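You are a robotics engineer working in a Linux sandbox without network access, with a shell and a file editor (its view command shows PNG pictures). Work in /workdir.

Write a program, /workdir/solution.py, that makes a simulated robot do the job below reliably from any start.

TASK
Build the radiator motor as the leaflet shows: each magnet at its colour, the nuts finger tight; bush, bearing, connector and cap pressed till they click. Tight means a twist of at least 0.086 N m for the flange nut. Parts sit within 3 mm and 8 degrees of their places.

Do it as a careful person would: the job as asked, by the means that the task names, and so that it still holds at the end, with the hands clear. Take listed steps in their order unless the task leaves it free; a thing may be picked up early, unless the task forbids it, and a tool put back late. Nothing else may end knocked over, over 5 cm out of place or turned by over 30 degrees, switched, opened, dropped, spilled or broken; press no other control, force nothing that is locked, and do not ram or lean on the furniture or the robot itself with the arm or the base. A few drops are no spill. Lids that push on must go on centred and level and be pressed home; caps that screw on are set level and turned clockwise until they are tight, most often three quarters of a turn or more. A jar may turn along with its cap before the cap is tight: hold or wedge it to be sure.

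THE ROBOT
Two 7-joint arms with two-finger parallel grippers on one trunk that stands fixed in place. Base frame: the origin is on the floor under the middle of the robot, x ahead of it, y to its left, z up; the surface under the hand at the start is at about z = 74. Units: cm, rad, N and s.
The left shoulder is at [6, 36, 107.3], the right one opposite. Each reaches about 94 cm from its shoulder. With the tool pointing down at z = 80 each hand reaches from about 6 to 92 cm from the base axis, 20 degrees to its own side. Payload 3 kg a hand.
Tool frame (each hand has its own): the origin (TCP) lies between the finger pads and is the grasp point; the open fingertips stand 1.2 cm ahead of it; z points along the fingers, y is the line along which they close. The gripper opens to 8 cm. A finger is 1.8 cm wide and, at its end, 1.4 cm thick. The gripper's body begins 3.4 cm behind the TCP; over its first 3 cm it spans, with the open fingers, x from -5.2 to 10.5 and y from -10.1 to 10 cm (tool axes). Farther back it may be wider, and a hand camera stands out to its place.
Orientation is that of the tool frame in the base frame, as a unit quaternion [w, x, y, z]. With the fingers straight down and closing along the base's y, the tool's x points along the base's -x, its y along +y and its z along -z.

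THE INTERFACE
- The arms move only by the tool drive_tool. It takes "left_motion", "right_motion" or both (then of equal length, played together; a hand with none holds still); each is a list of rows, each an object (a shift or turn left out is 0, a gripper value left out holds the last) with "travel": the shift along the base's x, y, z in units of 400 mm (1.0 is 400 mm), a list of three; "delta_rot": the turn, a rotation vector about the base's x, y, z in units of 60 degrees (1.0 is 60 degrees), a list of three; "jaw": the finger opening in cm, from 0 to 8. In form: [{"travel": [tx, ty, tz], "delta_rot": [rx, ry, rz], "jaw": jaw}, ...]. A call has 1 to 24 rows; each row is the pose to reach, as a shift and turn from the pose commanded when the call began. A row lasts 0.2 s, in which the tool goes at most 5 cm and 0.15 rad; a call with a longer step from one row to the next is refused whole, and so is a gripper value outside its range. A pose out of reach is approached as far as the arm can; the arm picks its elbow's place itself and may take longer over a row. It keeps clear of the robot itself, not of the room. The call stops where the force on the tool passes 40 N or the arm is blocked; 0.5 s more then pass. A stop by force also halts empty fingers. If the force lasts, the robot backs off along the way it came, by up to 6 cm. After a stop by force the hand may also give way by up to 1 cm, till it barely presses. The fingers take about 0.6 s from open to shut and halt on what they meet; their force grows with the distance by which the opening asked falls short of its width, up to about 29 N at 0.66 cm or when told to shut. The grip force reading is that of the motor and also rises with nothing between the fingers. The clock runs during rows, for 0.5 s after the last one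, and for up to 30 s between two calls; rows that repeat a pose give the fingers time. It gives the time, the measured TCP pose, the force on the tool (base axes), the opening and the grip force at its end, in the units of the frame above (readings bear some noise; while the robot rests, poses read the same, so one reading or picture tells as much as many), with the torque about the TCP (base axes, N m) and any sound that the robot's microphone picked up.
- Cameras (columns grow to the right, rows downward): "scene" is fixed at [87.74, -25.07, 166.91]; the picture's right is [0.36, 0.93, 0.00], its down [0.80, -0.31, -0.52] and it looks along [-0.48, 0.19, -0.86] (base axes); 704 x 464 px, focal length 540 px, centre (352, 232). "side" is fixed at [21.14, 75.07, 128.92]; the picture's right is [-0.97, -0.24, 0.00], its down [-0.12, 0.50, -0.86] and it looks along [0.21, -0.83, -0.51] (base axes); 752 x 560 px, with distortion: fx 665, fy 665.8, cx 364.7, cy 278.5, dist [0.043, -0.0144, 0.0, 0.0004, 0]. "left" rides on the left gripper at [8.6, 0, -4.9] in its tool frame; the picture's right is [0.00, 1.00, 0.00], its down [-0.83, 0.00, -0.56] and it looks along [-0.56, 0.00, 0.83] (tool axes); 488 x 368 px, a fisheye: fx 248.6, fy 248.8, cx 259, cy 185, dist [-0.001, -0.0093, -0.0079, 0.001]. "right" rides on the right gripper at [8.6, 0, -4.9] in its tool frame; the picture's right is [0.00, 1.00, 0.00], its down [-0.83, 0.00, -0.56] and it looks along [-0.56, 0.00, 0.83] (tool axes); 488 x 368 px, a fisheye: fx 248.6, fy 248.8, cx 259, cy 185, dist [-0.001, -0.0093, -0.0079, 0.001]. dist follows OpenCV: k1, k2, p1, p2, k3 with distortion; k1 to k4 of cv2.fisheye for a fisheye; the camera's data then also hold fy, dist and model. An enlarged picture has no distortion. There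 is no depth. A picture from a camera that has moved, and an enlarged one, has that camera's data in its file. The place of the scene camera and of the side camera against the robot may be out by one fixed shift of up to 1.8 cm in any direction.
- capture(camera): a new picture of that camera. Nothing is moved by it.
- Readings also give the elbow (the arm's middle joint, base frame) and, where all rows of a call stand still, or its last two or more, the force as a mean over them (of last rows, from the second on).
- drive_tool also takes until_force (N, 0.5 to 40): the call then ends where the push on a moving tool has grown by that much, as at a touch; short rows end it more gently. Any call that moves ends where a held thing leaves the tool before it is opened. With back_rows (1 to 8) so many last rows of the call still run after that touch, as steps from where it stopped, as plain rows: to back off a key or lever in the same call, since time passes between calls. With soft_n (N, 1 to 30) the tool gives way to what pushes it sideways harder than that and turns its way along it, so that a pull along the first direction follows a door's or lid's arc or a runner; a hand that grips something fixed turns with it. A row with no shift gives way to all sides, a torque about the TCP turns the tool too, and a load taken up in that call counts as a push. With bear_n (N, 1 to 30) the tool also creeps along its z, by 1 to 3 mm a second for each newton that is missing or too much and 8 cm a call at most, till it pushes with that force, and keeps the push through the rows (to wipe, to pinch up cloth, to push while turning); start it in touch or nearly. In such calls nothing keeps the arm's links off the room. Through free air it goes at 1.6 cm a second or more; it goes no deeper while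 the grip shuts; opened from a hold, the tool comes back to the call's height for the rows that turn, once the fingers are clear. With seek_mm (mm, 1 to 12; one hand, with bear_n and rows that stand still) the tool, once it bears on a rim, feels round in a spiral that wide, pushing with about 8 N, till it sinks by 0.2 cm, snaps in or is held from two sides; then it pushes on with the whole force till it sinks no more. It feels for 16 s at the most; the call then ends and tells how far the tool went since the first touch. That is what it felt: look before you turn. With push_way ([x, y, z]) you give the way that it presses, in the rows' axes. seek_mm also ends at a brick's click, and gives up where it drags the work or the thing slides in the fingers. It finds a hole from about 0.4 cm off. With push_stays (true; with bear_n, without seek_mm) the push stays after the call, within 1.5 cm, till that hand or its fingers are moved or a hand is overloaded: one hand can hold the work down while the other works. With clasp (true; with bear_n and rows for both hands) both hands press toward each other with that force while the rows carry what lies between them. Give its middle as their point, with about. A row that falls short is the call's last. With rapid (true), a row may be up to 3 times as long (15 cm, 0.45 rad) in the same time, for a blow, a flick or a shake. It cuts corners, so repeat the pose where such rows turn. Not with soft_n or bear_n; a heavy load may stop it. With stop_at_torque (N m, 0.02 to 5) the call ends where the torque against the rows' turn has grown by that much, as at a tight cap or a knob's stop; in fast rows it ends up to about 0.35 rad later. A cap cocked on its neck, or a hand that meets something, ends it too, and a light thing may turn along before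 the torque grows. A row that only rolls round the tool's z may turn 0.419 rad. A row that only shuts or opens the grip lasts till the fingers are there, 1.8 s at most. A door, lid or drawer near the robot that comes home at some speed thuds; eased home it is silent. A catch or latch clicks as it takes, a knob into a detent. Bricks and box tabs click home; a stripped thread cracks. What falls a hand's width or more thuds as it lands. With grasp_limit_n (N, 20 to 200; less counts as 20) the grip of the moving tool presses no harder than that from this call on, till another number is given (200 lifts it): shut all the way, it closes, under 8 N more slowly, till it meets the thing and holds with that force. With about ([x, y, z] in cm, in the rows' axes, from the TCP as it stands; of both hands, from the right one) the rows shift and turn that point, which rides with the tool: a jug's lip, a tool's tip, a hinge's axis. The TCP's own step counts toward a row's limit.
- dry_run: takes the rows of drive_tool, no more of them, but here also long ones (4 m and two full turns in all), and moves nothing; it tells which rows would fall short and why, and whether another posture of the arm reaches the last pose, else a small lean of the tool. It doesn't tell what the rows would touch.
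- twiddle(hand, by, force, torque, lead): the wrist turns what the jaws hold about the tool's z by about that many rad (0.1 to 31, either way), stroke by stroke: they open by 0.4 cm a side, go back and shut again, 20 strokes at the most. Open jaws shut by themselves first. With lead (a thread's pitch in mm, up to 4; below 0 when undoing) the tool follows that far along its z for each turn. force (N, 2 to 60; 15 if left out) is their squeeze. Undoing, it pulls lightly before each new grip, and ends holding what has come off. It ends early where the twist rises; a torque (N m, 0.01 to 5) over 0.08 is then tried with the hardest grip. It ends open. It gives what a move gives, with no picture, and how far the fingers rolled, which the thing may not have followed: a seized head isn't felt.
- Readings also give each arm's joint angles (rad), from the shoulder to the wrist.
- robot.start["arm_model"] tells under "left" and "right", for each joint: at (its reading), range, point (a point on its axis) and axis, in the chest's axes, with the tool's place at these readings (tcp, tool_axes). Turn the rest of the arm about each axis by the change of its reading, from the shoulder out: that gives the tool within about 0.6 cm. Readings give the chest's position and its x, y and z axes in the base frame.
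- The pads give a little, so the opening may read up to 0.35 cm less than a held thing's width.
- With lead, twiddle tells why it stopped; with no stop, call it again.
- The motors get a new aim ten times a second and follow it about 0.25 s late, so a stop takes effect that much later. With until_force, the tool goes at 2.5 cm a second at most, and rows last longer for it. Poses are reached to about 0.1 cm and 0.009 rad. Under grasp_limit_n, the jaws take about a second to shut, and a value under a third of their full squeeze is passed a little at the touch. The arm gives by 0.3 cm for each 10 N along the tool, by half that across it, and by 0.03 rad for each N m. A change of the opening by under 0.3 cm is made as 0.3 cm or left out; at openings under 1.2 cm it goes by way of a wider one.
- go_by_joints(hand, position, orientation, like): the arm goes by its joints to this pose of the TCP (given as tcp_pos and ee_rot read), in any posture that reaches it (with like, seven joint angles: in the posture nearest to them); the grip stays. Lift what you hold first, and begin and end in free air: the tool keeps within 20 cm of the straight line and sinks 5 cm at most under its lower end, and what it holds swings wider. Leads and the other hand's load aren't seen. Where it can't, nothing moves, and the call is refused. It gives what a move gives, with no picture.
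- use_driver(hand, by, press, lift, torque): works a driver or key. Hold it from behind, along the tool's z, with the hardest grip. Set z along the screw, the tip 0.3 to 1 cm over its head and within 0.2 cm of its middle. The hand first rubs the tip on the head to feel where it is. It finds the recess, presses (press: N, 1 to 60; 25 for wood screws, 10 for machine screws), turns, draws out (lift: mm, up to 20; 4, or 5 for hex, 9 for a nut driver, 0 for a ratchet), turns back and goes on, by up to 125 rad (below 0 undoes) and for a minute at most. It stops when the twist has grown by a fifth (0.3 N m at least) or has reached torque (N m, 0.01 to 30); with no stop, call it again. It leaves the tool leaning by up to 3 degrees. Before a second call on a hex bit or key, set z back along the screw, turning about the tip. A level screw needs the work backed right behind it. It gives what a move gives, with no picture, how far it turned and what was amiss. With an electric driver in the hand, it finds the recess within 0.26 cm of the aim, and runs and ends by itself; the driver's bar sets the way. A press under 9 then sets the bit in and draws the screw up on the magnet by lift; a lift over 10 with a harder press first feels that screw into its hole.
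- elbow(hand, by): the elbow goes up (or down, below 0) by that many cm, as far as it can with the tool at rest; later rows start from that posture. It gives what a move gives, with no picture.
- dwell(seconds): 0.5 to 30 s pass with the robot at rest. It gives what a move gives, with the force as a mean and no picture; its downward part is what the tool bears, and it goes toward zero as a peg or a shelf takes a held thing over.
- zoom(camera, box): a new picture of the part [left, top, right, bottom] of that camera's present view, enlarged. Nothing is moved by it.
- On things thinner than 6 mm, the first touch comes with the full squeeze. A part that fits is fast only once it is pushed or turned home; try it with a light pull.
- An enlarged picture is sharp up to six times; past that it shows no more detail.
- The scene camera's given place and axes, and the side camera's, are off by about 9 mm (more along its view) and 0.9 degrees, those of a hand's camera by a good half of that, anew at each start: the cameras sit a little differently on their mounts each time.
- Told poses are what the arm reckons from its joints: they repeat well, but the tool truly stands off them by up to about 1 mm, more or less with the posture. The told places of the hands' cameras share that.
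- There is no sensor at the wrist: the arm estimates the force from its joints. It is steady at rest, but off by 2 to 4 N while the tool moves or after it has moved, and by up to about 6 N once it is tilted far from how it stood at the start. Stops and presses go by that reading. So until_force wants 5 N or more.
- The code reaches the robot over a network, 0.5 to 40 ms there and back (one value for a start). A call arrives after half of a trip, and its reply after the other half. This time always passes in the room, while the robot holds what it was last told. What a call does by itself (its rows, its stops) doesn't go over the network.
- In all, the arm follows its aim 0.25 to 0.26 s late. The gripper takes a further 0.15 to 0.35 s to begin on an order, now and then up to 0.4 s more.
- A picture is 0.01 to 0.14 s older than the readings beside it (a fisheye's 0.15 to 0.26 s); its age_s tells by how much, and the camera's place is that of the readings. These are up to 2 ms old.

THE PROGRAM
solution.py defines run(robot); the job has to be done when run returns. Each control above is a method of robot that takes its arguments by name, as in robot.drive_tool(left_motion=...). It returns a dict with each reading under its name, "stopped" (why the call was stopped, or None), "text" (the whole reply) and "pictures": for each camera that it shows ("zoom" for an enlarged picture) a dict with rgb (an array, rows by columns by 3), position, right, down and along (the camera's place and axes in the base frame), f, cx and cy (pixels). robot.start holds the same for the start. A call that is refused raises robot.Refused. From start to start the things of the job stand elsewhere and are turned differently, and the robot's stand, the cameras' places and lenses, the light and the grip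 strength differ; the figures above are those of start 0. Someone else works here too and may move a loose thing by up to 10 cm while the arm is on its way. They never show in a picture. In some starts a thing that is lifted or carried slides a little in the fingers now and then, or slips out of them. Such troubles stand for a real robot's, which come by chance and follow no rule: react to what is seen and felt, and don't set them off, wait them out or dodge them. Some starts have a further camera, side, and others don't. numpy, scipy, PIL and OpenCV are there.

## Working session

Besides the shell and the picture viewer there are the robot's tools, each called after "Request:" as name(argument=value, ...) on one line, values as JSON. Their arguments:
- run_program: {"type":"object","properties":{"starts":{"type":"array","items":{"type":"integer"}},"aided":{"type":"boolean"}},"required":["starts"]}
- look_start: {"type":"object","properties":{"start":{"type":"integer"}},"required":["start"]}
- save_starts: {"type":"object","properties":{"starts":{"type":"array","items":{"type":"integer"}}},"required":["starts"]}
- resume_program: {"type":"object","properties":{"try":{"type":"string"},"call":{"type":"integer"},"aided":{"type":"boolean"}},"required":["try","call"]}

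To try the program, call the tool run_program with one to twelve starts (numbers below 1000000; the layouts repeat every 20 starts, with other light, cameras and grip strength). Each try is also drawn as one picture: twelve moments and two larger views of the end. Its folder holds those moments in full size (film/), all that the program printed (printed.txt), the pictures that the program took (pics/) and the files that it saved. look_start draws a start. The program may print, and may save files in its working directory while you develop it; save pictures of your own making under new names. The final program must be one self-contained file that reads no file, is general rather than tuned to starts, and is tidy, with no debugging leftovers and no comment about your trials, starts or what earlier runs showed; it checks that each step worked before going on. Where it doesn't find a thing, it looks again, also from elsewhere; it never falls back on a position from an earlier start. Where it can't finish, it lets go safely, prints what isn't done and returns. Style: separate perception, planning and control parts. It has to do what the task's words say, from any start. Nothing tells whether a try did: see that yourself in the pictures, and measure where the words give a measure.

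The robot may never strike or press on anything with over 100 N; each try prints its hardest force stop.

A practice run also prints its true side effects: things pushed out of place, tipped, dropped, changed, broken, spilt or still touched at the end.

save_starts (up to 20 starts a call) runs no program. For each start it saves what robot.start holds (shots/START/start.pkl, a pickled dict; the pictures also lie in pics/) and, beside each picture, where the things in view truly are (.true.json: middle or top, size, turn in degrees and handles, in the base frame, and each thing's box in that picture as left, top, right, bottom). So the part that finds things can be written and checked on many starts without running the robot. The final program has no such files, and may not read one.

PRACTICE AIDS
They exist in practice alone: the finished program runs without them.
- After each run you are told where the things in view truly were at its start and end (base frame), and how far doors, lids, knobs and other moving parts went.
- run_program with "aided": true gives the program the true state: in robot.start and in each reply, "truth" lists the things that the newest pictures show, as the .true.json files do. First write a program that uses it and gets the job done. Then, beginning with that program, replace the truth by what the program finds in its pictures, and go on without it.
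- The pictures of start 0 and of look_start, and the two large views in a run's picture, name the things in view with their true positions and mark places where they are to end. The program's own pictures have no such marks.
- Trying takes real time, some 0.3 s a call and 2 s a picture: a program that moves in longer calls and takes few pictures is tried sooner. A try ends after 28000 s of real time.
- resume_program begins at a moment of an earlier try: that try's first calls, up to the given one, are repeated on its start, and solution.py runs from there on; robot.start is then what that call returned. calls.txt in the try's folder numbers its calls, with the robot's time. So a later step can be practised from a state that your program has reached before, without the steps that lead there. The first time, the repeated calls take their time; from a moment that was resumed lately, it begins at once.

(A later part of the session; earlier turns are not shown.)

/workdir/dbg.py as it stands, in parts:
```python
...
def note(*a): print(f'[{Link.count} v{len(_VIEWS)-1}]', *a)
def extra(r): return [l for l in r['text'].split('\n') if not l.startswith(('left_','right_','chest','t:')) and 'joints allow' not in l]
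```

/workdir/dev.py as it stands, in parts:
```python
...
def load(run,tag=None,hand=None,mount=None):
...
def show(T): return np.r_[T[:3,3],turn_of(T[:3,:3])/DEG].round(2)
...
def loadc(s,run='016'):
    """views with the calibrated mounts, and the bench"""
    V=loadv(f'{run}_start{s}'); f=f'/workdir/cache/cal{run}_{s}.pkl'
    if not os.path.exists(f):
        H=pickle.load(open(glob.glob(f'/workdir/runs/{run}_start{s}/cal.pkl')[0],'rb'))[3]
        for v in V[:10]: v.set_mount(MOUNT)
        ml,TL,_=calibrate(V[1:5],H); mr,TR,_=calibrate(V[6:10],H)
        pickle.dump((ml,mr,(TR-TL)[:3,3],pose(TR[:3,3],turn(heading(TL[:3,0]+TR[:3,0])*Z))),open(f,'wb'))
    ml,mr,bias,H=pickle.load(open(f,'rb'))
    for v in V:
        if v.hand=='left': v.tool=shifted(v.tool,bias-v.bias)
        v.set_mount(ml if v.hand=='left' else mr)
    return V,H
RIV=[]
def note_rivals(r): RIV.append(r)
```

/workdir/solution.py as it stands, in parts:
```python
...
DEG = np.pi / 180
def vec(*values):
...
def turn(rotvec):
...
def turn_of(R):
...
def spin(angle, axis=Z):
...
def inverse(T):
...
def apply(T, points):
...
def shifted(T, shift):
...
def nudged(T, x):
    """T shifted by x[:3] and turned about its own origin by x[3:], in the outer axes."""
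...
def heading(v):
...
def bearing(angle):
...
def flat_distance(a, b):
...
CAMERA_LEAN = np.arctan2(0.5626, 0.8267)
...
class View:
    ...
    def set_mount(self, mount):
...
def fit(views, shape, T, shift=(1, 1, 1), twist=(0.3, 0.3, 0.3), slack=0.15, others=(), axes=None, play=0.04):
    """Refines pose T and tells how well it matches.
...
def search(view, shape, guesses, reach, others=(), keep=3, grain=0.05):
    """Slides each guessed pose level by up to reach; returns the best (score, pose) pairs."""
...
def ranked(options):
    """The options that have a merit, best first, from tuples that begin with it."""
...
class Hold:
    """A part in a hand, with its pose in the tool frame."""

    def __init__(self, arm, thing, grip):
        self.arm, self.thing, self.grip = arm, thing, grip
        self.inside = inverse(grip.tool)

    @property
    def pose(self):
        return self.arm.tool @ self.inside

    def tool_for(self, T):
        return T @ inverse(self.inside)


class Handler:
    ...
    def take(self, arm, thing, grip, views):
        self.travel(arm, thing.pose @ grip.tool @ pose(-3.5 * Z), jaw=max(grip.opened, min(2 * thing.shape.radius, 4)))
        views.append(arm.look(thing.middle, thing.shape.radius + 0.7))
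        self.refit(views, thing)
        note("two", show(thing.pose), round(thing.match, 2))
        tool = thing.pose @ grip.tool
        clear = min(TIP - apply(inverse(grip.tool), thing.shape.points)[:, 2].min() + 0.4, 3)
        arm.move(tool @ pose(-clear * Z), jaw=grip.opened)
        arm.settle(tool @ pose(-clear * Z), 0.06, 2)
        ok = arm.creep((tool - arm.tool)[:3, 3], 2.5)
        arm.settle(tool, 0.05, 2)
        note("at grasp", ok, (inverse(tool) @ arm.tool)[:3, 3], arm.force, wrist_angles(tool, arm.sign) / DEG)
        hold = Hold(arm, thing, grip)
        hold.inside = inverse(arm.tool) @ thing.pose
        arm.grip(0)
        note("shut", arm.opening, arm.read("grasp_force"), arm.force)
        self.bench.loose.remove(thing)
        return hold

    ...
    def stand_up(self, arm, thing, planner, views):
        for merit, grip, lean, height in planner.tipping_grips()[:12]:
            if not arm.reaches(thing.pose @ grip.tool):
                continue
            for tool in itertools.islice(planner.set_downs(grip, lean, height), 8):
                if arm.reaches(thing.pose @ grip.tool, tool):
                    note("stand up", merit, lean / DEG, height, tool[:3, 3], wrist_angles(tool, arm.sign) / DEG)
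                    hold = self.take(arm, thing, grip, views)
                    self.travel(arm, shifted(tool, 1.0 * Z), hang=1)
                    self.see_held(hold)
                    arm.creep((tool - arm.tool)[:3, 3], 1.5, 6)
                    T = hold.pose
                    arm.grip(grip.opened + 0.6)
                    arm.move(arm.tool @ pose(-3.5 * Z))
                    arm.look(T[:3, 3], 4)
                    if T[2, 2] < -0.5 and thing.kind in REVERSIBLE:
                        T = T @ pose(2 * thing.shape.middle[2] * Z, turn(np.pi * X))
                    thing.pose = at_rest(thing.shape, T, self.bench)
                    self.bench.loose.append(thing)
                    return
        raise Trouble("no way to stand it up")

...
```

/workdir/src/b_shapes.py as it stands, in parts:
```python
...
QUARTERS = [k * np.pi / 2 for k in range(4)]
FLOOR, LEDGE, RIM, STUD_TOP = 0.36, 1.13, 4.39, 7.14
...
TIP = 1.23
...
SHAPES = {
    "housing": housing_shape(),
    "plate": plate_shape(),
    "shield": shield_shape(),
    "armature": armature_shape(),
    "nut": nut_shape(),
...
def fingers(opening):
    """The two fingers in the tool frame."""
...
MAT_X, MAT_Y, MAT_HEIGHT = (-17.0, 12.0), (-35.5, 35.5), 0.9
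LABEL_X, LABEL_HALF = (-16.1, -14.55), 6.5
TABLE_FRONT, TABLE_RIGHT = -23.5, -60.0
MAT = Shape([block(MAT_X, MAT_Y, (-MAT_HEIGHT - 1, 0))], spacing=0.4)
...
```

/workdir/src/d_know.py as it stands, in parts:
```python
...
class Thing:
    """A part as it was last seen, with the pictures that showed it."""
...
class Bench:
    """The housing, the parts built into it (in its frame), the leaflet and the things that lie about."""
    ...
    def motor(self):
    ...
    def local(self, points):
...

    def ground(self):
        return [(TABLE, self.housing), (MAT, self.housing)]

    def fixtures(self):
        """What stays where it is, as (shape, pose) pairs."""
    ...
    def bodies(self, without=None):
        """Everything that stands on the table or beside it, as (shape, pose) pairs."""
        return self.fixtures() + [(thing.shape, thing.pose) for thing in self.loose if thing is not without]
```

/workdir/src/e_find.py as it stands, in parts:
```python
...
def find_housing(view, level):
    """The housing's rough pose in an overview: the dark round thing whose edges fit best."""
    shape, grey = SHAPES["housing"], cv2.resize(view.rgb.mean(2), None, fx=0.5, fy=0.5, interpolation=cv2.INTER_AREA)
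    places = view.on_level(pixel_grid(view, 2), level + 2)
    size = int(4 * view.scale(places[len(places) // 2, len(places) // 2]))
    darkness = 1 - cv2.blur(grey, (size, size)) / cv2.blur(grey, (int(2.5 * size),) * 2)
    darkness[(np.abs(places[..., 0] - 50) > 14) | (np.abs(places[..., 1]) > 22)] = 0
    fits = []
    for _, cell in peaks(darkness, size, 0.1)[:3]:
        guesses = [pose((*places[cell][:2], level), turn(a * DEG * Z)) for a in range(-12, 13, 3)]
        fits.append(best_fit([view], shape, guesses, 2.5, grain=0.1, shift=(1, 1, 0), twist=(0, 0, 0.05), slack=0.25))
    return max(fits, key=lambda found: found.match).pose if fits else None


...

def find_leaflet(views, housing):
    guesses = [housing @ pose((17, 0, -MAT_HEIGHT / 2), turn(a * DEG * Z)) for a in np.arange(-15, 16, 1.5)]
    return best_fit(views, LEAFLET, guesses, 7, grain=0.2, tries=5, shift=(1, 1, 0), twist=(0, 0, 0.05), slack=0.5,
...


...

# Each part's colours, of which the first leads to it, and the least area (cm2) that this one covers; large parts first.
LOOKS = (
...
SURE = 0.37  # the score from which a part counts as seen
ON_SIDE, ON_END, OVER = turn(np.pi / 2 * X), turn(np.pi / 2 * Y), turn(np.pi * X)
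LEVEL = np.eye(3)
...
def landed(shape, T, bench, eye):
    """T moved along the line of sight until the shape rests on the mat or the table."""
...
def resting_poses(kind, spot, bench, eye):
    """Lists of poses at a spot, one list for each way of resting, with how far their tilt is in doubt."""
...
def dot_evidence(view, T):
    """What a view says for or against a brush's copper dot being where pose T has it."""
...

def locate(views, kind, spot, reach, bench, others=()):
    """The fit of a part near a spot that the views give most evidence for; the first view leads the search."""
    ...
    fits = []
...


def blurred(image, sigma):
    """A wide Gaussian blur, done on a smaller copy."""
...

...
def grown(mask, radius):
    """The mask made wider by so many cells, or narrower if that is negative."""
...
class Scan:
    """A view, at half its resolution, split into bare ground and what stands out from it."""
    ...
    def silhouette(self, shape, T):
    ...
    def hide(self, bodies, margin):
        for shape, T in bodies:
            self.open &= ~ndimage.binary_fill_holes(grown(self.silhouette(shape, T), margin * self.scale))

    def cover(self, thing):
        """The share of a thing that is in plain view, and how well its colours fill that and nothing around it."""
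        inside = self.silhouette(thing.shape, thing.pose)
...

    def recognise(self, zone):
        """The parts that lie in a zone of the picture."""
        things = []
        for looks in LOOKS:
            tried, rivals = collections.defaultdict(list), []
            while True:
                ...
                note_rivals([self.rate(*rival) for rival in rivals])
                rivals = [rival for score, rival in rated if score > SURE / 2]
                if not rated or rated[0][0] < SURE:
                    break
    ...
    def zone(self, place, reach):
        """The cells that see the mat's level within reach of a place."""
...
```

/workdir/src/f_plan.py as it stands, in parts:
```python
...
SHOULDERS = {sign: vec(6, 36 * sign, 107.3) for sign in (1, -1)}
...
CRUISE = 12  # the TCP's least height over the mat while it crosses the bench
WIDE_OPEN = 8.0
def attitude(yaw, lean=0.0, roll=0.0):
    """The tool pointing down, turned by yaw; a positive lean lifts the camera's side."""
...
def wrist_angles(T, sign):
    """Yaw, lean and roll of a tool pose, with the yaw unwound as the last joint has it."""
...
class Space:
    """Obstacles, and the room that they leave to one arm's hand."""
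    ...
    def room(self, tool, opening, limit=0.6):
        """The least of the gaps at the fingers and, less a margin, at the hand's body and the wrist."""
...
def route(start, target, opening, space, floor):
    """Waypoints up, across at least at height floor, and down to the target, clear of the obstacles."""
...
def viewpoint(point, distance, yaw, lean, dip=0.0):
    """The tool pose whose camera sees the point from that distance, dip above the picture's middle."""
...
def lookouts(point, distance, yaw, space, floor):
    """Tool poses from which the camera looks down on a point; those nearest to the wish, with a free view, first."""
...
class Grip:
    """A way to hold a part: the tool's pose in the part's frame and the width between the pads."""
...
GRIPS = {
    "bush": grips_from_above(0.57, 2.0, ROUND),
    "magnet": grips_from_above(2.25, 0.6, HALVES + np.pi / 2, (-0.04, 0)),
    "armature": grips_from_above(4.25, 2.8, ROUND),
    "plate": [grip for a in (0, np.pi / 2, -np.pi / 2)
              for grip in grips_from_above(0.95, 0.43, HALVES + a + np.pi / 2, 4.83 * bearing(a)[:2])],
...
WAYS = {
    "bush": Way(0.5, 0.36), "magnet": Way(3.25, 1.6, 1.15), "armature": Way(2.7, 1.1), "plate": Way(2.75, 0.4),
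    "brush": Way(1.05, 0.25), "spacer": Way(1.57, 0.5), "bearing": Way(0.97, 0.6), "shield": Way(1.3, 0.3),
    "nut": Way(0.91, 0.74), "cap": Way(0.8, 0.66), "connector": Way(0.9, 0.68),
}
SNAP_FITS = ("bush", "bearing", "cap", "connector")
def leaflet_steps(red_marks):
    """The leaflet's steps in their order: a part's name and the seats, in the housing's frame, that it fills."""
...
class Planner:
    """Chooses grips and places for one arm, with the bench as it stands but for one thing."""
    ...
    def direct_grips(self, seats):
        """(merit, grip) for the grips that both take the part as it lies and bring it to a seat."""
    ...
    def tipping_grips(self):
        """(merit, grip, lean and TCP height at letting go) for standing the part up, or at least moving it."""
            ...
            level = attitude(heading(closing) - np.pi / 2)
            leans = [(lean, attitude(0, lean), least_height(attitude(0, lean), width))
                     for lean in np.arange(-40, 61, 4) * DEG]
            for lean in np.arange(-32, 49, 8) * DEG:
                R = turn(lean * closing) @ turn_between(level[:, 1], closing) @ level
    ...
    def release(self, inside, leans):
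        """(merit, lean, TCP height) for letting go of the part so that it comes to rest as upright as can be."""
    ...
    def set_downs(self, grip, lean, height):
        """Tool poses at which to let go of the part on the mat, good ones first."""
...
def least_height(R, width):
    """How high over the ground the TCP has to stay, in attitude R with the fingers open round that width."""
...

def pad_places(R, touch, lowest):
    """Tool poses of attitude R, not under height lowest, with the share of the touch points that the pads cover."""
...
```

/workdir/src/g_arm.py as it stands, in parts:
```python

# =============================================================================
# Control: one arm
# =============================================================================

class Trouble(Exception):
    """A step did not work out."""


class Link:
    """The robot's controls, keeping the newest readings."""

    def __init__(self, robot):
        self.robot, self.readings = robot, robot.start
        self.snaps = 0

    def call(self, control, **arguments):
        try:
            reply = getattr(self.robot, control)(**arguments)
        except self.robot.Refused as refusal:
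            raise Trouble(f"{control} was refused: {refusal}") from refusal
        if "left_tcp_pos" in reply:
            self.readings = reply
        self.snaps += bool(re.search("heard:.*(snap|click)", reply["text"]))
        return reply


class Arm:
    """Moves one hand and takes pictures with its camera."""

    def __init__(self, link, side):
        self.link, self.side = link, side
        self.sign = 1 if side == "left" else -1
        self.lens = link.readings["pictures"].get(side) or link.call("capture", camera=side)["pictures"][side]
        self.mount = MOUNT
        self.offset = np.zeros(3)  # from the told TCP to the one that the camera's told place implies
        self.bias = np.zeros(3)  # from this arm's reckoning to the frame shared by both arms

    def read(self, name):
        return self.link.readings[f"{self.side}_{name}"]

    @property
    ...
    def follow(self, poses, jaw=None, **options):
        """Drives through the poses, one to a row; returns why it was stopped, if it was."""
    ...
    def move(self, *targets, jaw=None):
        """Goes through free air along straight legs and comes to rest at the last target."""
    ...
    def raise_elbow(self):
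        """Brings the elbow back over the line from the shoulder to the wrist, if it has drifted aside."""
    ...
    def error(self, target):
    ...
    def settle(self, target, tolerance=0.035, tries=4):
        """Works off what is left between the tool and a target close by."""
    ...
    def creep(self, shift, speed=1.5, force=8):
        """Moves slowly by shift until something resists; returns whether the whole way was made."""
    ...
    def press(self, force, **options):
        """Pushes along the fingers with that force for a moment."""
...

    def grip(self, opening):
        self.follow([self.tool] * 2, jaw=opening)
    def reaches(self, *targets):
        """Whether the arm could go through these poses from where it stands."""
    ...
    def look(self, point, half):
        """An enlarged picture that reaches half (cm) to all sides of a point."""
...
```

```bash
cd /workdir && python3 - <<'EOF'
p='src/e_find.py'; s=open(p).read()
s=s.replace('''    return max(fits, key=lambda found: found.match).pose if fits else None
''','''    found = max(fits, key=lambda found: found.match, default=None)
    return found.pose if found and found.match > 0.35 else None
''')
s=s.replace('''def find_leaflet(''','''def red_marks(views, housing):
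    """The angles of the two marks on the housing's rim that are red, not blue."""
    def warmth(angle):
        spots = apply(housing, [4.96 * bearing(angle + d) + RIM * Z for d in np.linspace(-0.18, 0.18, 7)])
        colours = np.concatenate([view.colours(spots) for view in views]) + 8
        return np.log(colours[:, 0] / colours[:, 2]).mean()

    return sorted(QUARTERS, key=warmth)[2:]


def find_leaflet(''')
a=s.index("def locate("); b=s.index("def blurred(")
s=s[:a]+'''def locate(views, kind, spot, reach, bench, others=(), known=None):
    """The fit of a part near a spot that the views give most evidence for.

    The first view leads the search; a pose already known is kept unless another is clearly better.
    """
    shape, view = SHAPES[kind], views[0]
    grain = max(0.05, 0.015 * shape.radius)
    for _ in range(2):
        starts = ranked((score, T, doubt) for poses, doubt in resting_poses(kind, spot, bench, view.eye)
                        for score, T in search(view, shape, poses, reach, others, grain)[:6 if shape.radius > 6 else 2])
        spot, before = apply(starts[0][1], shape.middle) if starts else spot, spot
        if flat_distance(spot, before) * shape.radius < 0.15 * np.linalg.norm(spot - view.eye):
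            break  # near enough to the first spot for the perspective to have been right
    starts = [(0, landed(shape, T, bench, view.eye), doubt) for score, T, doubt in starts[:8] if score > 0.6 * starts[0][0]]
    if known is not None:
        starts.append((0.1, known, 0.0 if known[2, 2] > 0.99995 else 0.1))
    fits = []
    for favour, T, doubt in starts:
        found = fit(views, shape, T, (1, 1, 0.05 + doubt), (doubt, doubt, 0.3), 3 * grain, others)
        dots = sum(dot_evidence(v, found.pose) for v in views) if kind == "brush" else 0
        fits.append((found.evidence + abs(found.evidence) * (favour - 0.5 * doubt) + dots, found))
    return ranked(fits)[0][1] if fits else None


'''+s[b:]
s=s.replace('''    def recognise(self, zone):
        """The parts that lie in a zone of the picture."""
        things = []
        for looks in LOOKS:
''','''    def missing(self, things):
        """Those of the known things that are gone; the others are taken out of the picture."""
        gone = []
        for thing in sorted(things, key=lambda thing: np.linalg.norm(thing.middle - self.view.eye)):
            share, fill = self.cover(thing)
            if share > 0.5 and fill < 0.25:
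                gone.append(thing)
            else:
                self.hide([(thing.shape, thing.pose)], 0.4)
        return gone

    def recognise(self, zone, sizes=LOOKS):
        """The parts that lie in a zone of the picture."""
        things = []
        for sure, looks in sizes:
''')
s=s.replace("score > SURE / 2","score > sure / 2").replace("rated[0][0] < SURE","rated[0][0] < sure")
a=s.index("# Each part's colours"); b=s.index("ON_SIDE, ON_END")
s=s[:a]+'''# Large, middling and small parts: the score from which one counts as seen, and for each part its colours,
# of which the first leads to it, and the least area (cm2) that this one covers.
LOOKS = (
    (0.28, {"armature": (("copper", "grey"), 9), "plate": (("beige",), 9), "shield": (("brass", "grey"), 14)}),
    (0.35, {"red magnet": (("red",), 1.6), "blue magnet": (("blue",), 1.4), "connector": (("yellow",), 1.0),
            "cap": (("grey",), 2.6), "stand": (("wood",), 3.5)}),
    (0.38, {"bearing": (("red", "grey"), 0.2), "bush": (("brass", "grey"), 0.4), "brush": (("grey", "copper"), 0.4),
            "nut": (("grey",), 0.2), "spacer": (("grey",), 0.2)}),
)
COLOURS = {name: colours for _, looks in LOOKS for name, (colours, _) in looks.items()}
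'''+s[b:]
s=s.replace('''        for shape, T in bodies:
            self.open &= ~ndimage.binary_fill_holes(grown(self.silhouette(shape, T), margin * self.scale))
''','''        for shape, T in bodies:
            mask = self.silhouette(shape, T)
            if mask.any():
                self.open &= ~ndimage.binary_fill_holes(grown(mask, margin * self.scale))
''')
s+='''

# =============================================================================
# Perception: parts in the hand and in the motor
# =============================================================================

def fit_held(view, shape, inside, others):
    """The fit of a held part, whose pose in the tool frame was inside and may have slid."""
    def from_guess(guess):
        return fit([view], shape, view.tool @ guess, (0.08, 0.1, 0.06), (0.03, 0.05, 0.03), 0.12, others,
                   view.tool[:3, :3], 0.01)

    found = from_guess(inside)
    if found.match < 0.42 or np.linalg.norm((inverse(view.tool) @ found.pose - inside)[:3, 3]) > 0.2:
        slides = [pose((0, 0, z)) @ spin(a * DEG, Y) @ inside for z in np.arange(-0.3, 1.0, 0.15) for a in (-14, 0, 14)]
        found = max([found] + [from_guess(guess) for guess in slides], key=lambda other: other.evidence)
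    return found


def fit_motor(view, bench, others):
    return fit([view], bench.motor(), bench.housing, (0.15, 0.15, 0.1), (0.005, 0.005, 0.01), 0.12, others, play=0.005)


def fit_seated(view, kind, seat, others):
    """The fit of a part that was let go at a seat, and may have stayed above it."""
    angles = np.arange(0, 60, 15) * DEG if kind == "nut" else [0]
    fits = [fit([view], SHAPES[kind], shifted(seat @ spin(a), z * Z), (0.08, 0.08, 0.15), (0.04, 0.04, 0.1), 0.12,
                others, play=0.005) for z in (0, 0.3, 0.6, 0.95) for a in angles]
    return max(fits, key=lambda found: found.match)


def fit_perched(views, kind, T, others):
    """The fit of a part that lies on the motor in any way near pose T."""
    shape, tilt = SHAPES[kind], 0.5 / SHAPES[kind].radius
    guesses = [nudged(T, np.r_[0, 0, z, tilt * axis]) for z in (0, 0.5) for axis in (0 * X, X, -X, Y, -Y)]
    starts = [guess for _, guess in search(views[0], shape, guesses, 1.2, others)[:4]] + [T]
    return max((fit(views, shape, start, (0.3, 0.3, 0.3), (0.15, 0.15, 0.15), 0.2, others) for start in starts),
               key=lambda found: found.evidence)


def sits(found, seat):
    """Whether a fit shows a part in its seat."""
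    offset = inverse(seat) @ found.pose
    return found.match > 0.3 and np.abs(offset[:3, 3]).max() < 0.27 and offset[2, 2] > np.cos(7 * DEG)
'''
open(p,'w').write(s)
p='src/d_know.py'; s=open(p).read()
s=s.replace('''    def ground(self):''','''    def on_motor(self, thing):
        points = self.local(apply(thing.pose, thing.shape.points))
        return flat_distance(thing.middle, self.housing[:3, 3]) < 7.5 and points[:, 2].min() > 0.2

    def ground(self):''')
s=s.replace('''        return self.fixtures() + [(thing.shape, thing.pose) for thing in self.loose if thing is not without]
''','''        return self.fixtures() + [(thing.shape, thing.pose) for thing in self.loose if thing is not without]

    def near(self, point, reach, without=None):
        """The bodies that may come within reach of a point."""
        return [(shape, T) for shape, T in self.bodies(without)
                if flat_distance(apply(T, shape.middle), point) < reach + min(shape.radius, 9)]
''')
open(p,'w').write(s)
EOF
cat > src/h_job.py <<'EOF'


# =============================================================================
# Control: both arms over the bench
# =============================================================================

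class Crew:
    """The two arms, of which one works over the bench while the other waits at its side."""

    def __init__(self, robot):
        self.link = Link(robot)
        self.arms = [Arm(self.link, side) for side in ("left", "right")]
        self.bench = self.busy = None

    @property
    def cruise(self):
        return self.bench.housing[2, 3] + CRUISE

    def space(self, arm, without=None):
        return Space(self.bench.bodies(without), arm.sign)

    def arms_for(self, point):
        """The arms that may work at a point, the handier first."""
        arms = [arm for arm in self.arms if arm.sign * point[1] > -16]
        return sorted(arms, key=lambda arm: -arm.sign * point[1] - 6 * (arm is self.busy))

    def park(self, arm):
        self.steer(arm, pose((40, 38 * arm.sign, 104), attitude(0)), WIDE_OPEN)

    def travel(self, arm, target, jaw=None, hang=0.0):
        """Sends the other arm aside and takes this one to a target; a held part hangs that far below the fingers."""
        if self.busy not in (None, arm):
            self.park(self.busy)
        self.busy = arm
        self.steer(arm, target, jaw, hang)

    def steer(self, arm, target, jaw=None, hang=0.0):
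        if self.bench is None:
            waypoints = [shifted(arm.tool, max(106 - arm.tool[2, 3], 0) * Z), target]
        else:
            waypoints = route(arm.tool, target, max(arm.opening, jaw or 0), self.space(arm), self.cruise + hang)
        if waypoints is None:
            raise Trouble(f"there is no free way for the {arm.side} hand")
        if arm.error(waypoints[0])[0] > 1:
            arm.move(waypoints.pop(0))
        arm.raise_elbow()
        arm.move(*waypoints, jaw=jaw)


class Scout:
    """Goes and looks: at the bench, at loose parts and at the motor."""

    # Middles, in the housing's frame, of the patches in which the bench is searched.
    PATCHES = ((-12, 8), (14, 8), (14, 36), (-12, 36), (-12, -18), (17, -18), (17, -45), (-12, -45))

    def __init__(self, crew):
        self.crew = crew
        self.red_marks = None
        self.puzzles = []  # places of things that stood out but were not recognised

    @property
    def bench(self):
        return self.crew.bench

    def survey(self):
        """Finds the housing and the leaflet, calibrates both cameras and lists the loose parts."""
        crew = self.crew
        left, right = crew.arms
        crew.park(right)
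        crew.park(left)
        (left_pose, left_views), (right_pose, right_views) = map(self.calibrate, crew.arms)
        left.bias = (right_pose - left_pose)[:3, 3]
        for view in left_views:
            view.tool = shifted(view.tool, left.bias)
            view.set_mount(left.mount)
        housing = pose(right_pose[:3, 3], turn(heading(left_pose[:3, 0] + right_pose[:3, 0]) * Z))
        crew.bench = Bench(housing, find_leaflet([left_views[0], right_views[0]], housing).pose)
        self.red_marks = red_marks(left_views[1:] + right_views[1:], housing)
        note("bench", show(housing), show(crew.bench.leaflet), left.bias, self.red_marks)
        self.sweep(self.PATCHES[4:] + self.PATCHES[:4], 33)

    def overview(self, arm):
        """A wide view of the bench and the housing's rough pose in it."""
        for x, y, height in ((50, 0, 41), (46, 10, 38), (46, -10, 38), (42, 0, 45)):
            point = vec(x, y, TABLE_HEIGHT + MAT_HEIGHT)
            self.crew.travel(arm, viewpoint(point, height, 0, 26 * DEG, CAMERA_LEAN - 26 * DEG))
            view = arm.look(point, 30)
            housing = find_housing(view, point[2])
            if housing is not None:
                return view, housing
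        raise Trouble("the housing was not found")

    def calibrate(self, arm):
        """Sets the arm's camera mount; returns the housing's pose as that arm reckons it, and the views."""
        overview, housing = self.overview(arm)
        if self.bench is None:
            self.crew.bench = Bench(housing, find_leaflet([overview], housing).pose)
        for offset in (0, 15, -15):
            middle, views = apply(housing, 3 * Z), []
            for yaw, lean, distance in ((0, 34, 26), (-45, 5, 22), (45, -5, 22), (135, 5, 22)):
                self.crew.travel(arm, viewpoint(middle, distance, arm.sign * (offset - yaw) * DEG, lean * DEG))
                views.append(arm.look(middle, 8.5))
            arm.mount, housing, match = calibrate(views, housing)
            note("calibrated", arm.side, show(housing), round(match, 2))
            if match > 0.45:
                overview.set_mount(arm.mount)
                return housing, [overview] + views
        raise Trouble(f"the {arm.side} camera could not be calibrated")

    def go_over(self, arm, point, distance, yaw=None, without=None):
        """Takes the camera to where it looks down on a point."""
        yaw = heading(point - SHOULDERS[arm.sign]) - arm.sign * 0.3 if yaw is None else yaw
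        tools = lookouts(point, distance, yaw, self.crew.space(arm, without), self.crew.cruise - 1.5)
        for tool in itertools.islice(tools, 6):
            if arm.reaches(tool):
                return self.crew.travel(arm, tool, WIDE_OPEN)
        raise Trouble(f"the {arm.side} camera cannot get a view")

    def explore(self, arm, point, half, name=None):
        """Brings the list of things round a point up to date; returns the new ones.

        With a name, it looks no further than the close neighbours once such a part is found.
        """
        bench, tried = self.bench, []
        scan = Scan(arm.look(point, half), bench)
        for thing in scan.missing(bench.loose):
            note("gone", thing.name, thing.middle)
            bench.loose.remove(thing)
        found = scan.recognise(scan.zone(point, 1.3 * half), LOOKS[:2])
        bench.loose += found
        while len(tried) < 16:
            within = 6 if any(thing.name == name for thing in found) else 1.5 * half
            blobs = ranked((-flat_distance(place, point), place, reach) for place, reach in scan.blobs()
                           if all(flat_distance(place, other) > 1 for other in tried))
            if not blobs or -blobs[0][0] > within:
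                break
            _, place, reach = blobs[0]
            tried.append(place)
            close = Scan(arm.look(place, np.clip(reach + 1.8, 3.3, 10)), bench)
            close.hide([(thing.shape, thing.pose) for thing in bench.loose], 0.3)
            things = close.recognise(close.zone(place, reach + 0.7))
            scan.hide([(thing.shape, thing.pose) for thing in things], 0.4)
            found += things
            bench.loose += things
            self.puzzles = [other for other in self.puzzles if flat_distance(other, place) > 2]
            if not things:
                note("puzzle", place, round(reach, 1))
                self.puzzles.append(place)
        note("found", *[f"{t.name} {t.middle.round(1)} t{t.tilt / DEG:.0f} {t.score:.2f};" for t in found])
        return found

    def sweep(self, patches, distance, name=None, yaw=None):
        """Explores patches of the bench, till a part of that name is known."""
        for x, y in patches:
            point = apply(self.bench.housing, (x, y, 0))
            arm = self.crew.arms_for(point)[0]
            try:
                self.go_over(arm, point, distance, yaw)
                self.explore(arm, point, 0.53 * distance)
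            except Trouble as trouble:
                print(f"A patch of the bench was left out: {trouble}.")
            if any(thing.name == name for thing in self.bench.loose):
                return

    def find(self, name):
        """The known parts of a name; if there is none, the bench is searched again, from other places too."""
        grid = [(x, y) for y in range(-50, 50, 16) for x in (-15, 1, 21) if x < 10 or abs(y) > 15]
        for patches, distance, yaw in (([], 0, None), (self.PATCHES, 31, 0.5), ([], 0, -0.5), (grid, 21, None)):
            parts = [thing for thing in self.bench.loose if thing.name == name]
            if not parts:
                note("searching", name, len(self.puzzles))
                puzzles = [self.bench.local(place)[:2] for place in self.puzzles[::-1][:12]]
                self.sweep(patches or puzzles, distance or 20, name, yaw)
                parts = [thing for thing in self.bench.loose if thing.name == name]
            if parts:
                return parts
        raise Trouble(f"no {name} was found")

    def inspect(self, arm, thing, yaw):
        """Looks for a thing afresh from close above; returns it as it lies now, or None if it is not there."""
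        try:
            self.go_over(arm, thing.middle, 20 + 1.3 * max(thing.shape.radius - 3, 0), yaw, thing)
        finally:
            self.bench.loose.remove(thing)
        found = self.explore(arm, thing.middle, 13, thing.name)
        near = ranked((5 - flat_distance(other.middle, thing.middle), other) for other in found if other.name == thing.name)
        return near[0][1] if near and near[0][0] > 0 else None

    def confirm(self, arm, thing):
        """Refines a thing's pose with a slanting view from the waiting hand; returns whether it held."""
        views = thing.views[:1] + [arm.look(thing.middle, thing.shape.radius + 1)]
        others = self.bench.near(thing.middle, 10, thing)
        if self.bench.on_motor(thing):
            found = fit_perched(views, thing.kind, thing.pose, others)
        else:
            found = locate(views, thing.kind, thing.middle, 0.5, self.bench, others, thing.pose)
        change = inverse(thing.pose) @ found.pose
        note("two", thing.name, show(found.pose), show(change), round(found.match, 2))
        if found.match < 0.3:
            raise Trouble(f"the {thing.name} is not where it was")
        thing.pose = found.pose
        return np.linalg.norm(change[:3, 3]) < 0.8 and np.linalg.norm(turn_of(change[:3, :3])) < 12 * DEG

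    def see_held(self, hold):
        """Updates the pose of a part in the hand."""
        arm, shape = hold.arm, hold.thing.shape
        middle = apply(hold.pose, shape.middle)
        view = arm.look(middle, shape.radius + 0.8)
        found = fit_held(view, shape, hold.inside, self.bench.near(middle, 8))
        inside = inverse(view.tool) @ found.pose
        note("held", (inside - hold.inside)[:3, 3], show(inside @ inverse(hold.inside))[3:], round(found.match, 2))
        if found.match < 0.25:
            raise Trouble(f"the {hold.thing.name} is not seen in the hand")
        hold.inside = inside

    def see_motor(self, arm, shape, T):
        """A view of the motor, which a part at T may hide, and the housing's pose in it."""
        view = arm.look(apply(self.bench.housing, 4 * Z), 8.5)
        found = fit_motor(view, self.bench, [(shape, T)])
        note("motor", show(inverse(self.bench.housing) @ found.pose), round(found.match, 2))
        return view, found.pose if found.match > 0.25 else self.bench.housing

    def check(self, arm, name, seat):
        """Whether a part that was let go sits in its seat; if not, it is listed as loose again."""
        bench, thing = self.bench, Thing(name, self.bench.housing @ seat)
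        view, housing = self.see_motor(arm, thing.shape, thing.pose)
        others = [(bench.motor(), housing)]
        found = fit_seated(view, thing.kind, housing @ seat, others)
        note("CHECK", name, show(inverse(housing @ seat) @ found.pose), round(found.match, 2))
        if not sits(found, housing @ seat):
            self.go_over(arm, thing.middle, 20, wrist_angles(arm.tool, arm.sign)[0] + np.pi / 2)
            thing.views = [arm.look(thing.middle, thing.shape.radius + 2), view]
            found = fit_perched(thing.views, thing.kind, found.pose, others)
            note("CHECK2", name, show(inverse(housing @ seat) @ found.pose), round(found.match, 2))
        if sits(found, housing @ seat):
            return True
        if found.match > 0.3:
            thing.pose = found.pose
            bench.loose.append(thing)
        return False


# =============================================================================
# Control: handling parts
# =============================================================================

class Hold:
    """A part in a hand, with its pose in the tool frame."""

    def __init__(self, arm, thing, grip):
        self.arm, self.thing, self.width = arm, thing, grip.width
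        self.inside = inverse(arm.tool) @ thing.pose

    @property
    def pose(self):
        return self.arm.tool @ self.inside

    @property
    def grip(self):
        return Grip(inverse(self.inside), self.width)

    @property
    def hang(self):
        """How far the part reaches beyond the fingertips."""
        return max(apply(self.inside, self.thing.shape.points)[:, 2].max() - TIP, 0)

    @property
    def intact(self):
        return max(self.width - 0.45, 0.15) < self.arm.opening < self.width + 0.25

    def tool_for(self, T):
        return T @ inverse(self.inside)


class Handler:
    """Takes parts, sets them upright where needed, and lets them go."""

    def __init__(self, crew, scout):
        self.crew, self.scout = crew, scout
        self.hold = None

    @property
    def bench(self):
        return self.crew.bench

    def fetch(self, name, seats):
        """Takes a part of that name with a grip in which it can go to one of the seats."""
        thing, failures = None, 0
        for _ in range(24):
            if thing is None:
                arm, thing = self.single_out(self.scout.find(name), seats)
                if thing is None:
                    continue
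            try:
                grip, set_down = self.plan(arm, thing, seats)
                if self.approach(arm, thing, grip):
                    self.take(arm, thing, grip)
                    if set_down is None:
                        return self.hold
                    self.put_down(set_down)
                    thing = None
            except Trouble as trouble:
                print(f"The {name} has to be taken again: {trouble}.")
                self.recover()
                thing, failures = None, failures + 1
                if failures > 6:
                    break
        raise Trouble(f"the {name} could not be taken")

    def single_out(self, things, seats):
        """The arm and the part to go for, seen afresh; the part is None if it has gone from its place."""
        middle = self.bench.housing[:3, 3]
        options = []
        for thing in things:
            for rank, arm in enumerate(self.crew.arms_for(thing.middle)):
                grips = Planner(self.bench, thing, arm.sign).direct_grips(seats)
                yaw = wrist_angles(thing.pose @ grips[0][1].tool, arm.sign)[0] if grips else None
                options.append((100 * bool(grips) - 15 * rank - flat_distance(thing.middle, middle), arm, thing, yaw))
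        _, arm, thing, yaw = ranked(options)[0]
        if self.bench.on_motor(thing):
            return self.crew.busy, thing
        return arm, self.scout.inspect(arm, thing, yaw)

    def plan(self, arm, thing, seats):
        """A grip, and the tool's pose for setting the part down first if it cannot go straight to its seat."""
        planner = Planner(self.bench, thing, arm.sign)
        for _, grip in planner.direct_grips(seats)[:4]:
            if arm.reaches(thing.pose @ grip.tool):
                return grip, None
        for merit, grip, lean, height in planner.tipping_grips()[:12]:
            if arm.reaches(thing.pose @ grip.tool):
                for tool in itertools.islice(planner.set_downs(grip, lean, height), 8):
                    if arm.reaches(thing.pose @ grip.tool, tool):
                        note("stand up", round(merit, 2), round(grip.width, 2), wrist_angles(thing.pose @ grip.tool, arm.sign) / DEG, tool[:3, 3], wrist_angles(tool, arm.sign) / DEG)
                        return grip, tool
        raise Trouble("there is no room for the fingers")

    def approach(self, arm, thing, grip):
        """Brings the hand just short of a grip; returns whether the part proves to lie as the grip assumes."""
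        waiting, wide = thing.pose @ grip.tool @ pose(-3.5 * Z), max(grip.opened, min(2 * thing.shape.radius, 4))
        self.crew.travel(arm, waiting, wide if self.crew.space(arm).room(waiting, wide) > 0.3 else grip.opened)
        return self.scout.confirm(arm, thing)

    def take(self, arm, thing, grip):
        tool = thing.pose @ grip.tool
        clear = min(TIP - apply(inverse(grip.tool), thing.shape.points)[:, 2].min() + 0.4, 3)
        arm.move(tool @ pose(-clear * Z), jaw=grip.opened)
        arm.settle(tool @ pose(-clear * Z), 0.06, 2)
        if not arm.creep((tool - arm.tool)[:3, 3], 2.0):
            note("blocked", (inverse(tool) @ arm.tool)[:3, 3], arm.force)
            arm.move(tool @ pose(-3.5 * Z))
            raise Trouble("the fingers met something on their way down")
        arm.settle(tool, 0.05, 2)
        note("at grasp", (inverse(tool) @ arm.tool)[:3, 3], arm.force, wrist_angles(tool, arm.sign) / DEG)
        hold = Hold(arm, thing, grip)
        arm.grip(max(grip.width - 1.0, 0))
        note("shut", arm.opening, arm.read("grasp_force"), arm.force)
        if not hold.intact:
            arm.grip(grip.opened)
            arm.move(tool @ pose(-3.5 * Z))
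            raise Trouble("the fingers did not close on it as planned")
        self.bench.loose.remove(thing)
        self.hold = hold

    def let_go(self, back):
        """Takes the load off the hand, opens it and draws it back along the fingers."""
        hold, self.hold = self.hold, None
        hold.arm.relieve()
        hold.arm.grip(hold.grip.opened)
        hold.arm.move(hold.arm.tool @ pose(-back * Z))

    def put_down(self, tool):
        hold = self.hold
        arm, thing = hold.arm, hold.thing
        self.crew.travel(arm, shifted(tool, 1.5 * Z), hang=hold.hang)
        arm.creep((tool - arm.tool)[:3, 3], 1.2, 7)
        note("put down", (arm.tool - tool)[:3, 3], arm.force)
        thing.pose = hold.pose
        self.bench.loose.append(thing)
        self.let_go(3.5)

    def recover(self):
        """Frees the hand after a mishap: a part still held is set down, one that fell is looked for below."""
        hold = self.hold
        if hold is None:
            return
        arm, thing = hold.arm, hold.thing
        if hold.intact:
            planner = Planner(self.bench, thing, arm.sign)
            merit, *release = planner.release(hold.inside, release_leans(hold.width))
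            for tool in itertools.islice(planner.set_downs(hold.grip, *release), 8) if merit is not None else ():
                if arm.reaches(tool):
                    return self.put_down(tool)
        self.hold = None
        thing.pose = pose((*hold.pose[:2, 3], self.bench.housing[2, 3]))
        self.bench.loose.append(thing)


# =============================================================================
# Control: building the motor
# =============================================================================

class Builder:
    """Works through the leaflet."""

    # Offsets along the tool's x and y to try in turn; the camera judges a held part less well along x.
    PROBES = ((0, 0), (0, 0), (0.12, 0), (-0.12, 0), (0, 0.12), (0, -0.12), (0.24, 0), (-0.24, 0))
    TWISTS = (0.13, 0.15)  # N m, to run a nut down and to make sure of it
    THREAD_PITCH = 0.1

    def __init__(self, robot):
        self.crew = Crew(robot)
        self.scout = Scout(self.crew)
        self.handler = Handler(self.crew, self.scout)
        self.steps = leaflet_steps(QUARTERS[:2])

    @property
    def bench(self):
        return self.crew.bench

    def build(self):
        self.scout.survey()
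        self.steps = leaflet_steps(self.scout.red_marks)
        for name, seats in self.steps:
            while seats:
                self.add(name, seats)
                print(f"Fitted: {name}.")

    def left_over(self):
        return [f"{len(seats)} x {name}" for name, seats in self.steps if seats]

    def withdraw(self):
        """Sets down what is still held and takes the hands clear."""
        try:
            self.handler.recover()
            if self.crew.busy:
                self.crew.park(self.crew.busy)
        except Trouble as trouble:
            print(f"The hand could not be taken all the way back: {trouble}.")

    def add(self, name, seats):
        """Builds a part into one of the seats, and strikes that seat from the list."""
        for _ in range(6):
            hold = self.handler.fetch(name, seats)
            try:
                seat, index = self.offer(hold, seats)
                self.fasten(hold, seat)
                if self.scout.check(hold.arm, name, seat):
                    self.bench.built.append(Thing(name, seat))
                    del seats[index]
                    return
                print(f"The {name} does not sit right yet.")
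            except Trouble as trouble:
                print(f"The {name} did not go in: {trouble}.")
                self.handler.recover()
        raise Trouble(f"the {name} would not go in")

    def offer(self, hold, seats):
        """Carries the held part to the motor; returns its seat and that seat's index."""
        seatings = Planner(self.bench, hold.thing, hold.arm.sign).seatings(seats, hold.grip)
        if not seatings:
            raise Trouble("the hand has no room at the seat")
        _, seat, index = seatings[0]
        above = shifted(self.bench.housing @ seat, (WAYS[hold.thing.kind].entry + 1.2) * Z)
        self.crew.travel(hold.arm, hold.tool_for(above), hang=hold.hang)
        return seat, index

    def fasten(self, hold, seat):
        """Lowers the held part into its seat, makes it fast there and leaves the hand above it."""
        arm, kind, link = hold.arm, hold.thing.kind, self.crew.link
        snaps = link.snaps
        seated = self.engage(hold, seat)
        if kind in SNAP_FITS:
            for force in (12, 21, 28):
                arm.press(force)
                note("press", force, (hold.pose - seated)[:3, 3], arm.force, link.snaps - snaps)
                if link.snaps > snaps:
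                    break
        if kind == "nut":
            self.tighten(hold, seated)
        else:
            self.handler.let_go(4.5)
        if kind in SNAP_FITS and link.snaps == snaps:
            self.push_home(arm, hold.thing, seated, snaps)

    def engage(self, hold, seat):
        """Lowers the held part till it has entered its seat; returns the seat's pose as this arm sees it."""
        arm, way = hold.arm, WAYS[hold.thing.kind]
        for k, (x, y) in enumerate(self.PROBES):
            if k < 2 or not hold.intact:
                self.scout.see_held(hold)
                seated = self.scout.see_motor(arm, hold.thing.shape, hold.pose)[1] @ seat
            tool = hold.tool_for(seated)
            if Planner(self.bench, hold.thing, arm.sign).merit(shifted(tool, way.release * Z), hold.width) is None:
                raise Trouble("it has slid too far in the fingers")
            tool = tool @ pose((x, y, 0))
            arm.settle(shifted(tool, (way.entry + 0.25) * Z))
            arm.creep(((tool - arm.tool)[2, 3] + way.release - 0.08) * Z, 1.0 if way.entry > 2 else 0.6)
            height = (arm.tool - tool)[2, 3]
            note("down", k, (arm.tool - tool)[:3, 3], arm.force, arm.opening)
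            if height < way.engaged:
                return seated
            arm.move(shifted(tool, (way.entry + 0.6) * Z))
        raise Trouble("it stays on the edge of its seat")

    def push_home(self, arm, thing, seated, snaps):
        """Presses on a part with the fingertips till it clicks."""
        tool = pose(apply(seated, (thing.shape.points[:, 2].max() + TIP) * Z), attitude(wrist_angles(arm.tool, arm.sign)[0]))
        arm.move(shifted(tool, 3 * Z), jaw=1.3 if thing.kind == "bearing" else 0)
        arm.move(shifted(tool, 1.3 * Z))
        arm.creep(-1.4 * Z, 0.8)
        arm.press(20)
        arm.press(30)
        if self.crew.link.snaps == snaps:
            arm.creep(-0.25 * Z, 0.5, 12)
        note("pushed", (arm.tool - tool)[:3, 3], arm.force, self.crew.link.snaps - snaps)
        arm.relieve()
        arm.move(shifted(tool, 4 * Z))
        arm.grip(5)

    def tighten(self, hold, seated):
        """Runs the nut down its stud with the fingers, till the twist rises."""
        arm = hold.arm
        height = (hold.pose - seated)[2, 3]
        self.handler.hold = None
        arm.relieve()
        arm.grip(hold.grip.opened)
        grip_height = GRIPS["nut"][0].tool[2, 3]
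        for twist, by, calls in zip(self.TWISTS, (25, 2), (5, 1)):
            for _ in range(calls):
                arm.settle(pose(apply(seated, (grip_height + max(height, 0.1)) * Z), attitude(wrist_angles(arm.tool, arm.sign)[0])))
                reply = self.crew.link.call("twiddle", hand=arm.side, by=by, force=15, torque=twist, lead=10 * self.THREAD_PITCH)
                height -= self.THREAD_PITCH * reply["fingers rolled"] / (2 * np.pi)
                note("twiddle", twist, round(height, 2), (arm.tool - seated)[:3, 3], extra(reply))
                if reply["stopped"]:
                    break
        arm.move(shifted(arm.tool, 4.5 * Z))


def run(robot):
    builder = Builder(robot)
    try:
        builder.build()
    except Trouble as trouble:
        print(f"Stopped, as {trouble}. Not fitted: {', '.join(builder.left_over())}.")
    builder.withdraw()
EOF
python3 - <<'EOF'
p='/workdir/src/f_plan.py'; s=open(p).read()
s=s.replace('''            leans = [(lean, attitude(0, lean), least_height(attitude(0, lean), width))
                     for lean in np.arange(-40, 61, 4) * DEG]
''','''            leans = release_leans(width)
''')
s=s.replace('''def pad_places(''','''def release_leans(width):
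    return [(lean, attitude(0, lean), least_height(attitude(0, lean), width)) for lean in np.arange(-40, 61, 4) * DEG]


def pad_places(''')
open(p,'w').write(s)
p='/workdir/src/g_arm.py'; s=open(p).read()
s=s.replace('''    def grip(self, opening):''','''    def relieve(self):
        """Takes back the push that is still stored in the arm's give."""
        if self.force[2] > 5:
            self.follow([shifted(self.tool, (self.force[2] - 3) / STIFFNESS * Z)])

    def grip(self, opening):''')
s=s.replace('''class Trouble(Exception):''','''STIFFNESS = 32  # N per cm, along the tool


class Trouble(Exception):''')
open(p,'w').write(s)
p='/workdir/src/b_shapes.py'; s=open(p).read()
s=s.replace("TABLE_FRONT, TABLE_RIGHT = -23.5, -60.0","TABLE_HEIGHT, TABLE_FRONT, TABLE_RIGHT = 74.0, -23.5, -60.0")
open(p,'w').write(s)
EOF
cat >> dbg.py <<'EOF'
def note_rivals(r): pass
_run = run
def run(robot):
    t0 = _tm.process_time()
    try: _run(robot)
    finally: note('cpu', round(_tm.process_time() - t0), 't', Link.last.get('t'))
EOF
cat > mk.sh <<'EOF'
cat src/*.py dbg.py $1 > solution.py; python3 -c "import solution"
EOF
sed -i 's/^def note_rivals(r): RIV.append(r)/def note_rivals(r): RIV.append(r)\ndef note(*a): print(*a)/' dev.py
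sh mk.sh; python3 - <<'EOF'
import pickle,glob
d=pickle.load(open('/workdir/shots/0/start.pkl','rb')); print(d.keys())
EOF
grep -n 'fingers rolled' -r runs/014*/calls.txt | head -2; head -5 runs/014*/calls.txt | cut -c1-200
```

```text
dict_keys(['stopped', 'text', 't', 'left_tcp_pos', 'left_ee_rot', 'left_force', 'left_moment', 'left_opening', 'left_grasp_force', 'left_joint angles', 'left_elbow', 'right_tcp_pos', 'right_ee_rot', 'right_force', 'right_moment', 'right_opening', 'right_grasp_force', 'right_joint angles', 'right_elbow', 'chest position', 'chest axes', 'pictures', 'arm_model'])
1 2.8 s drive_tool
2 4.1 s drive_tool
3 4.1 s dry_run
4 4.2 s dry_run
5 7.5 s drive_tool
```

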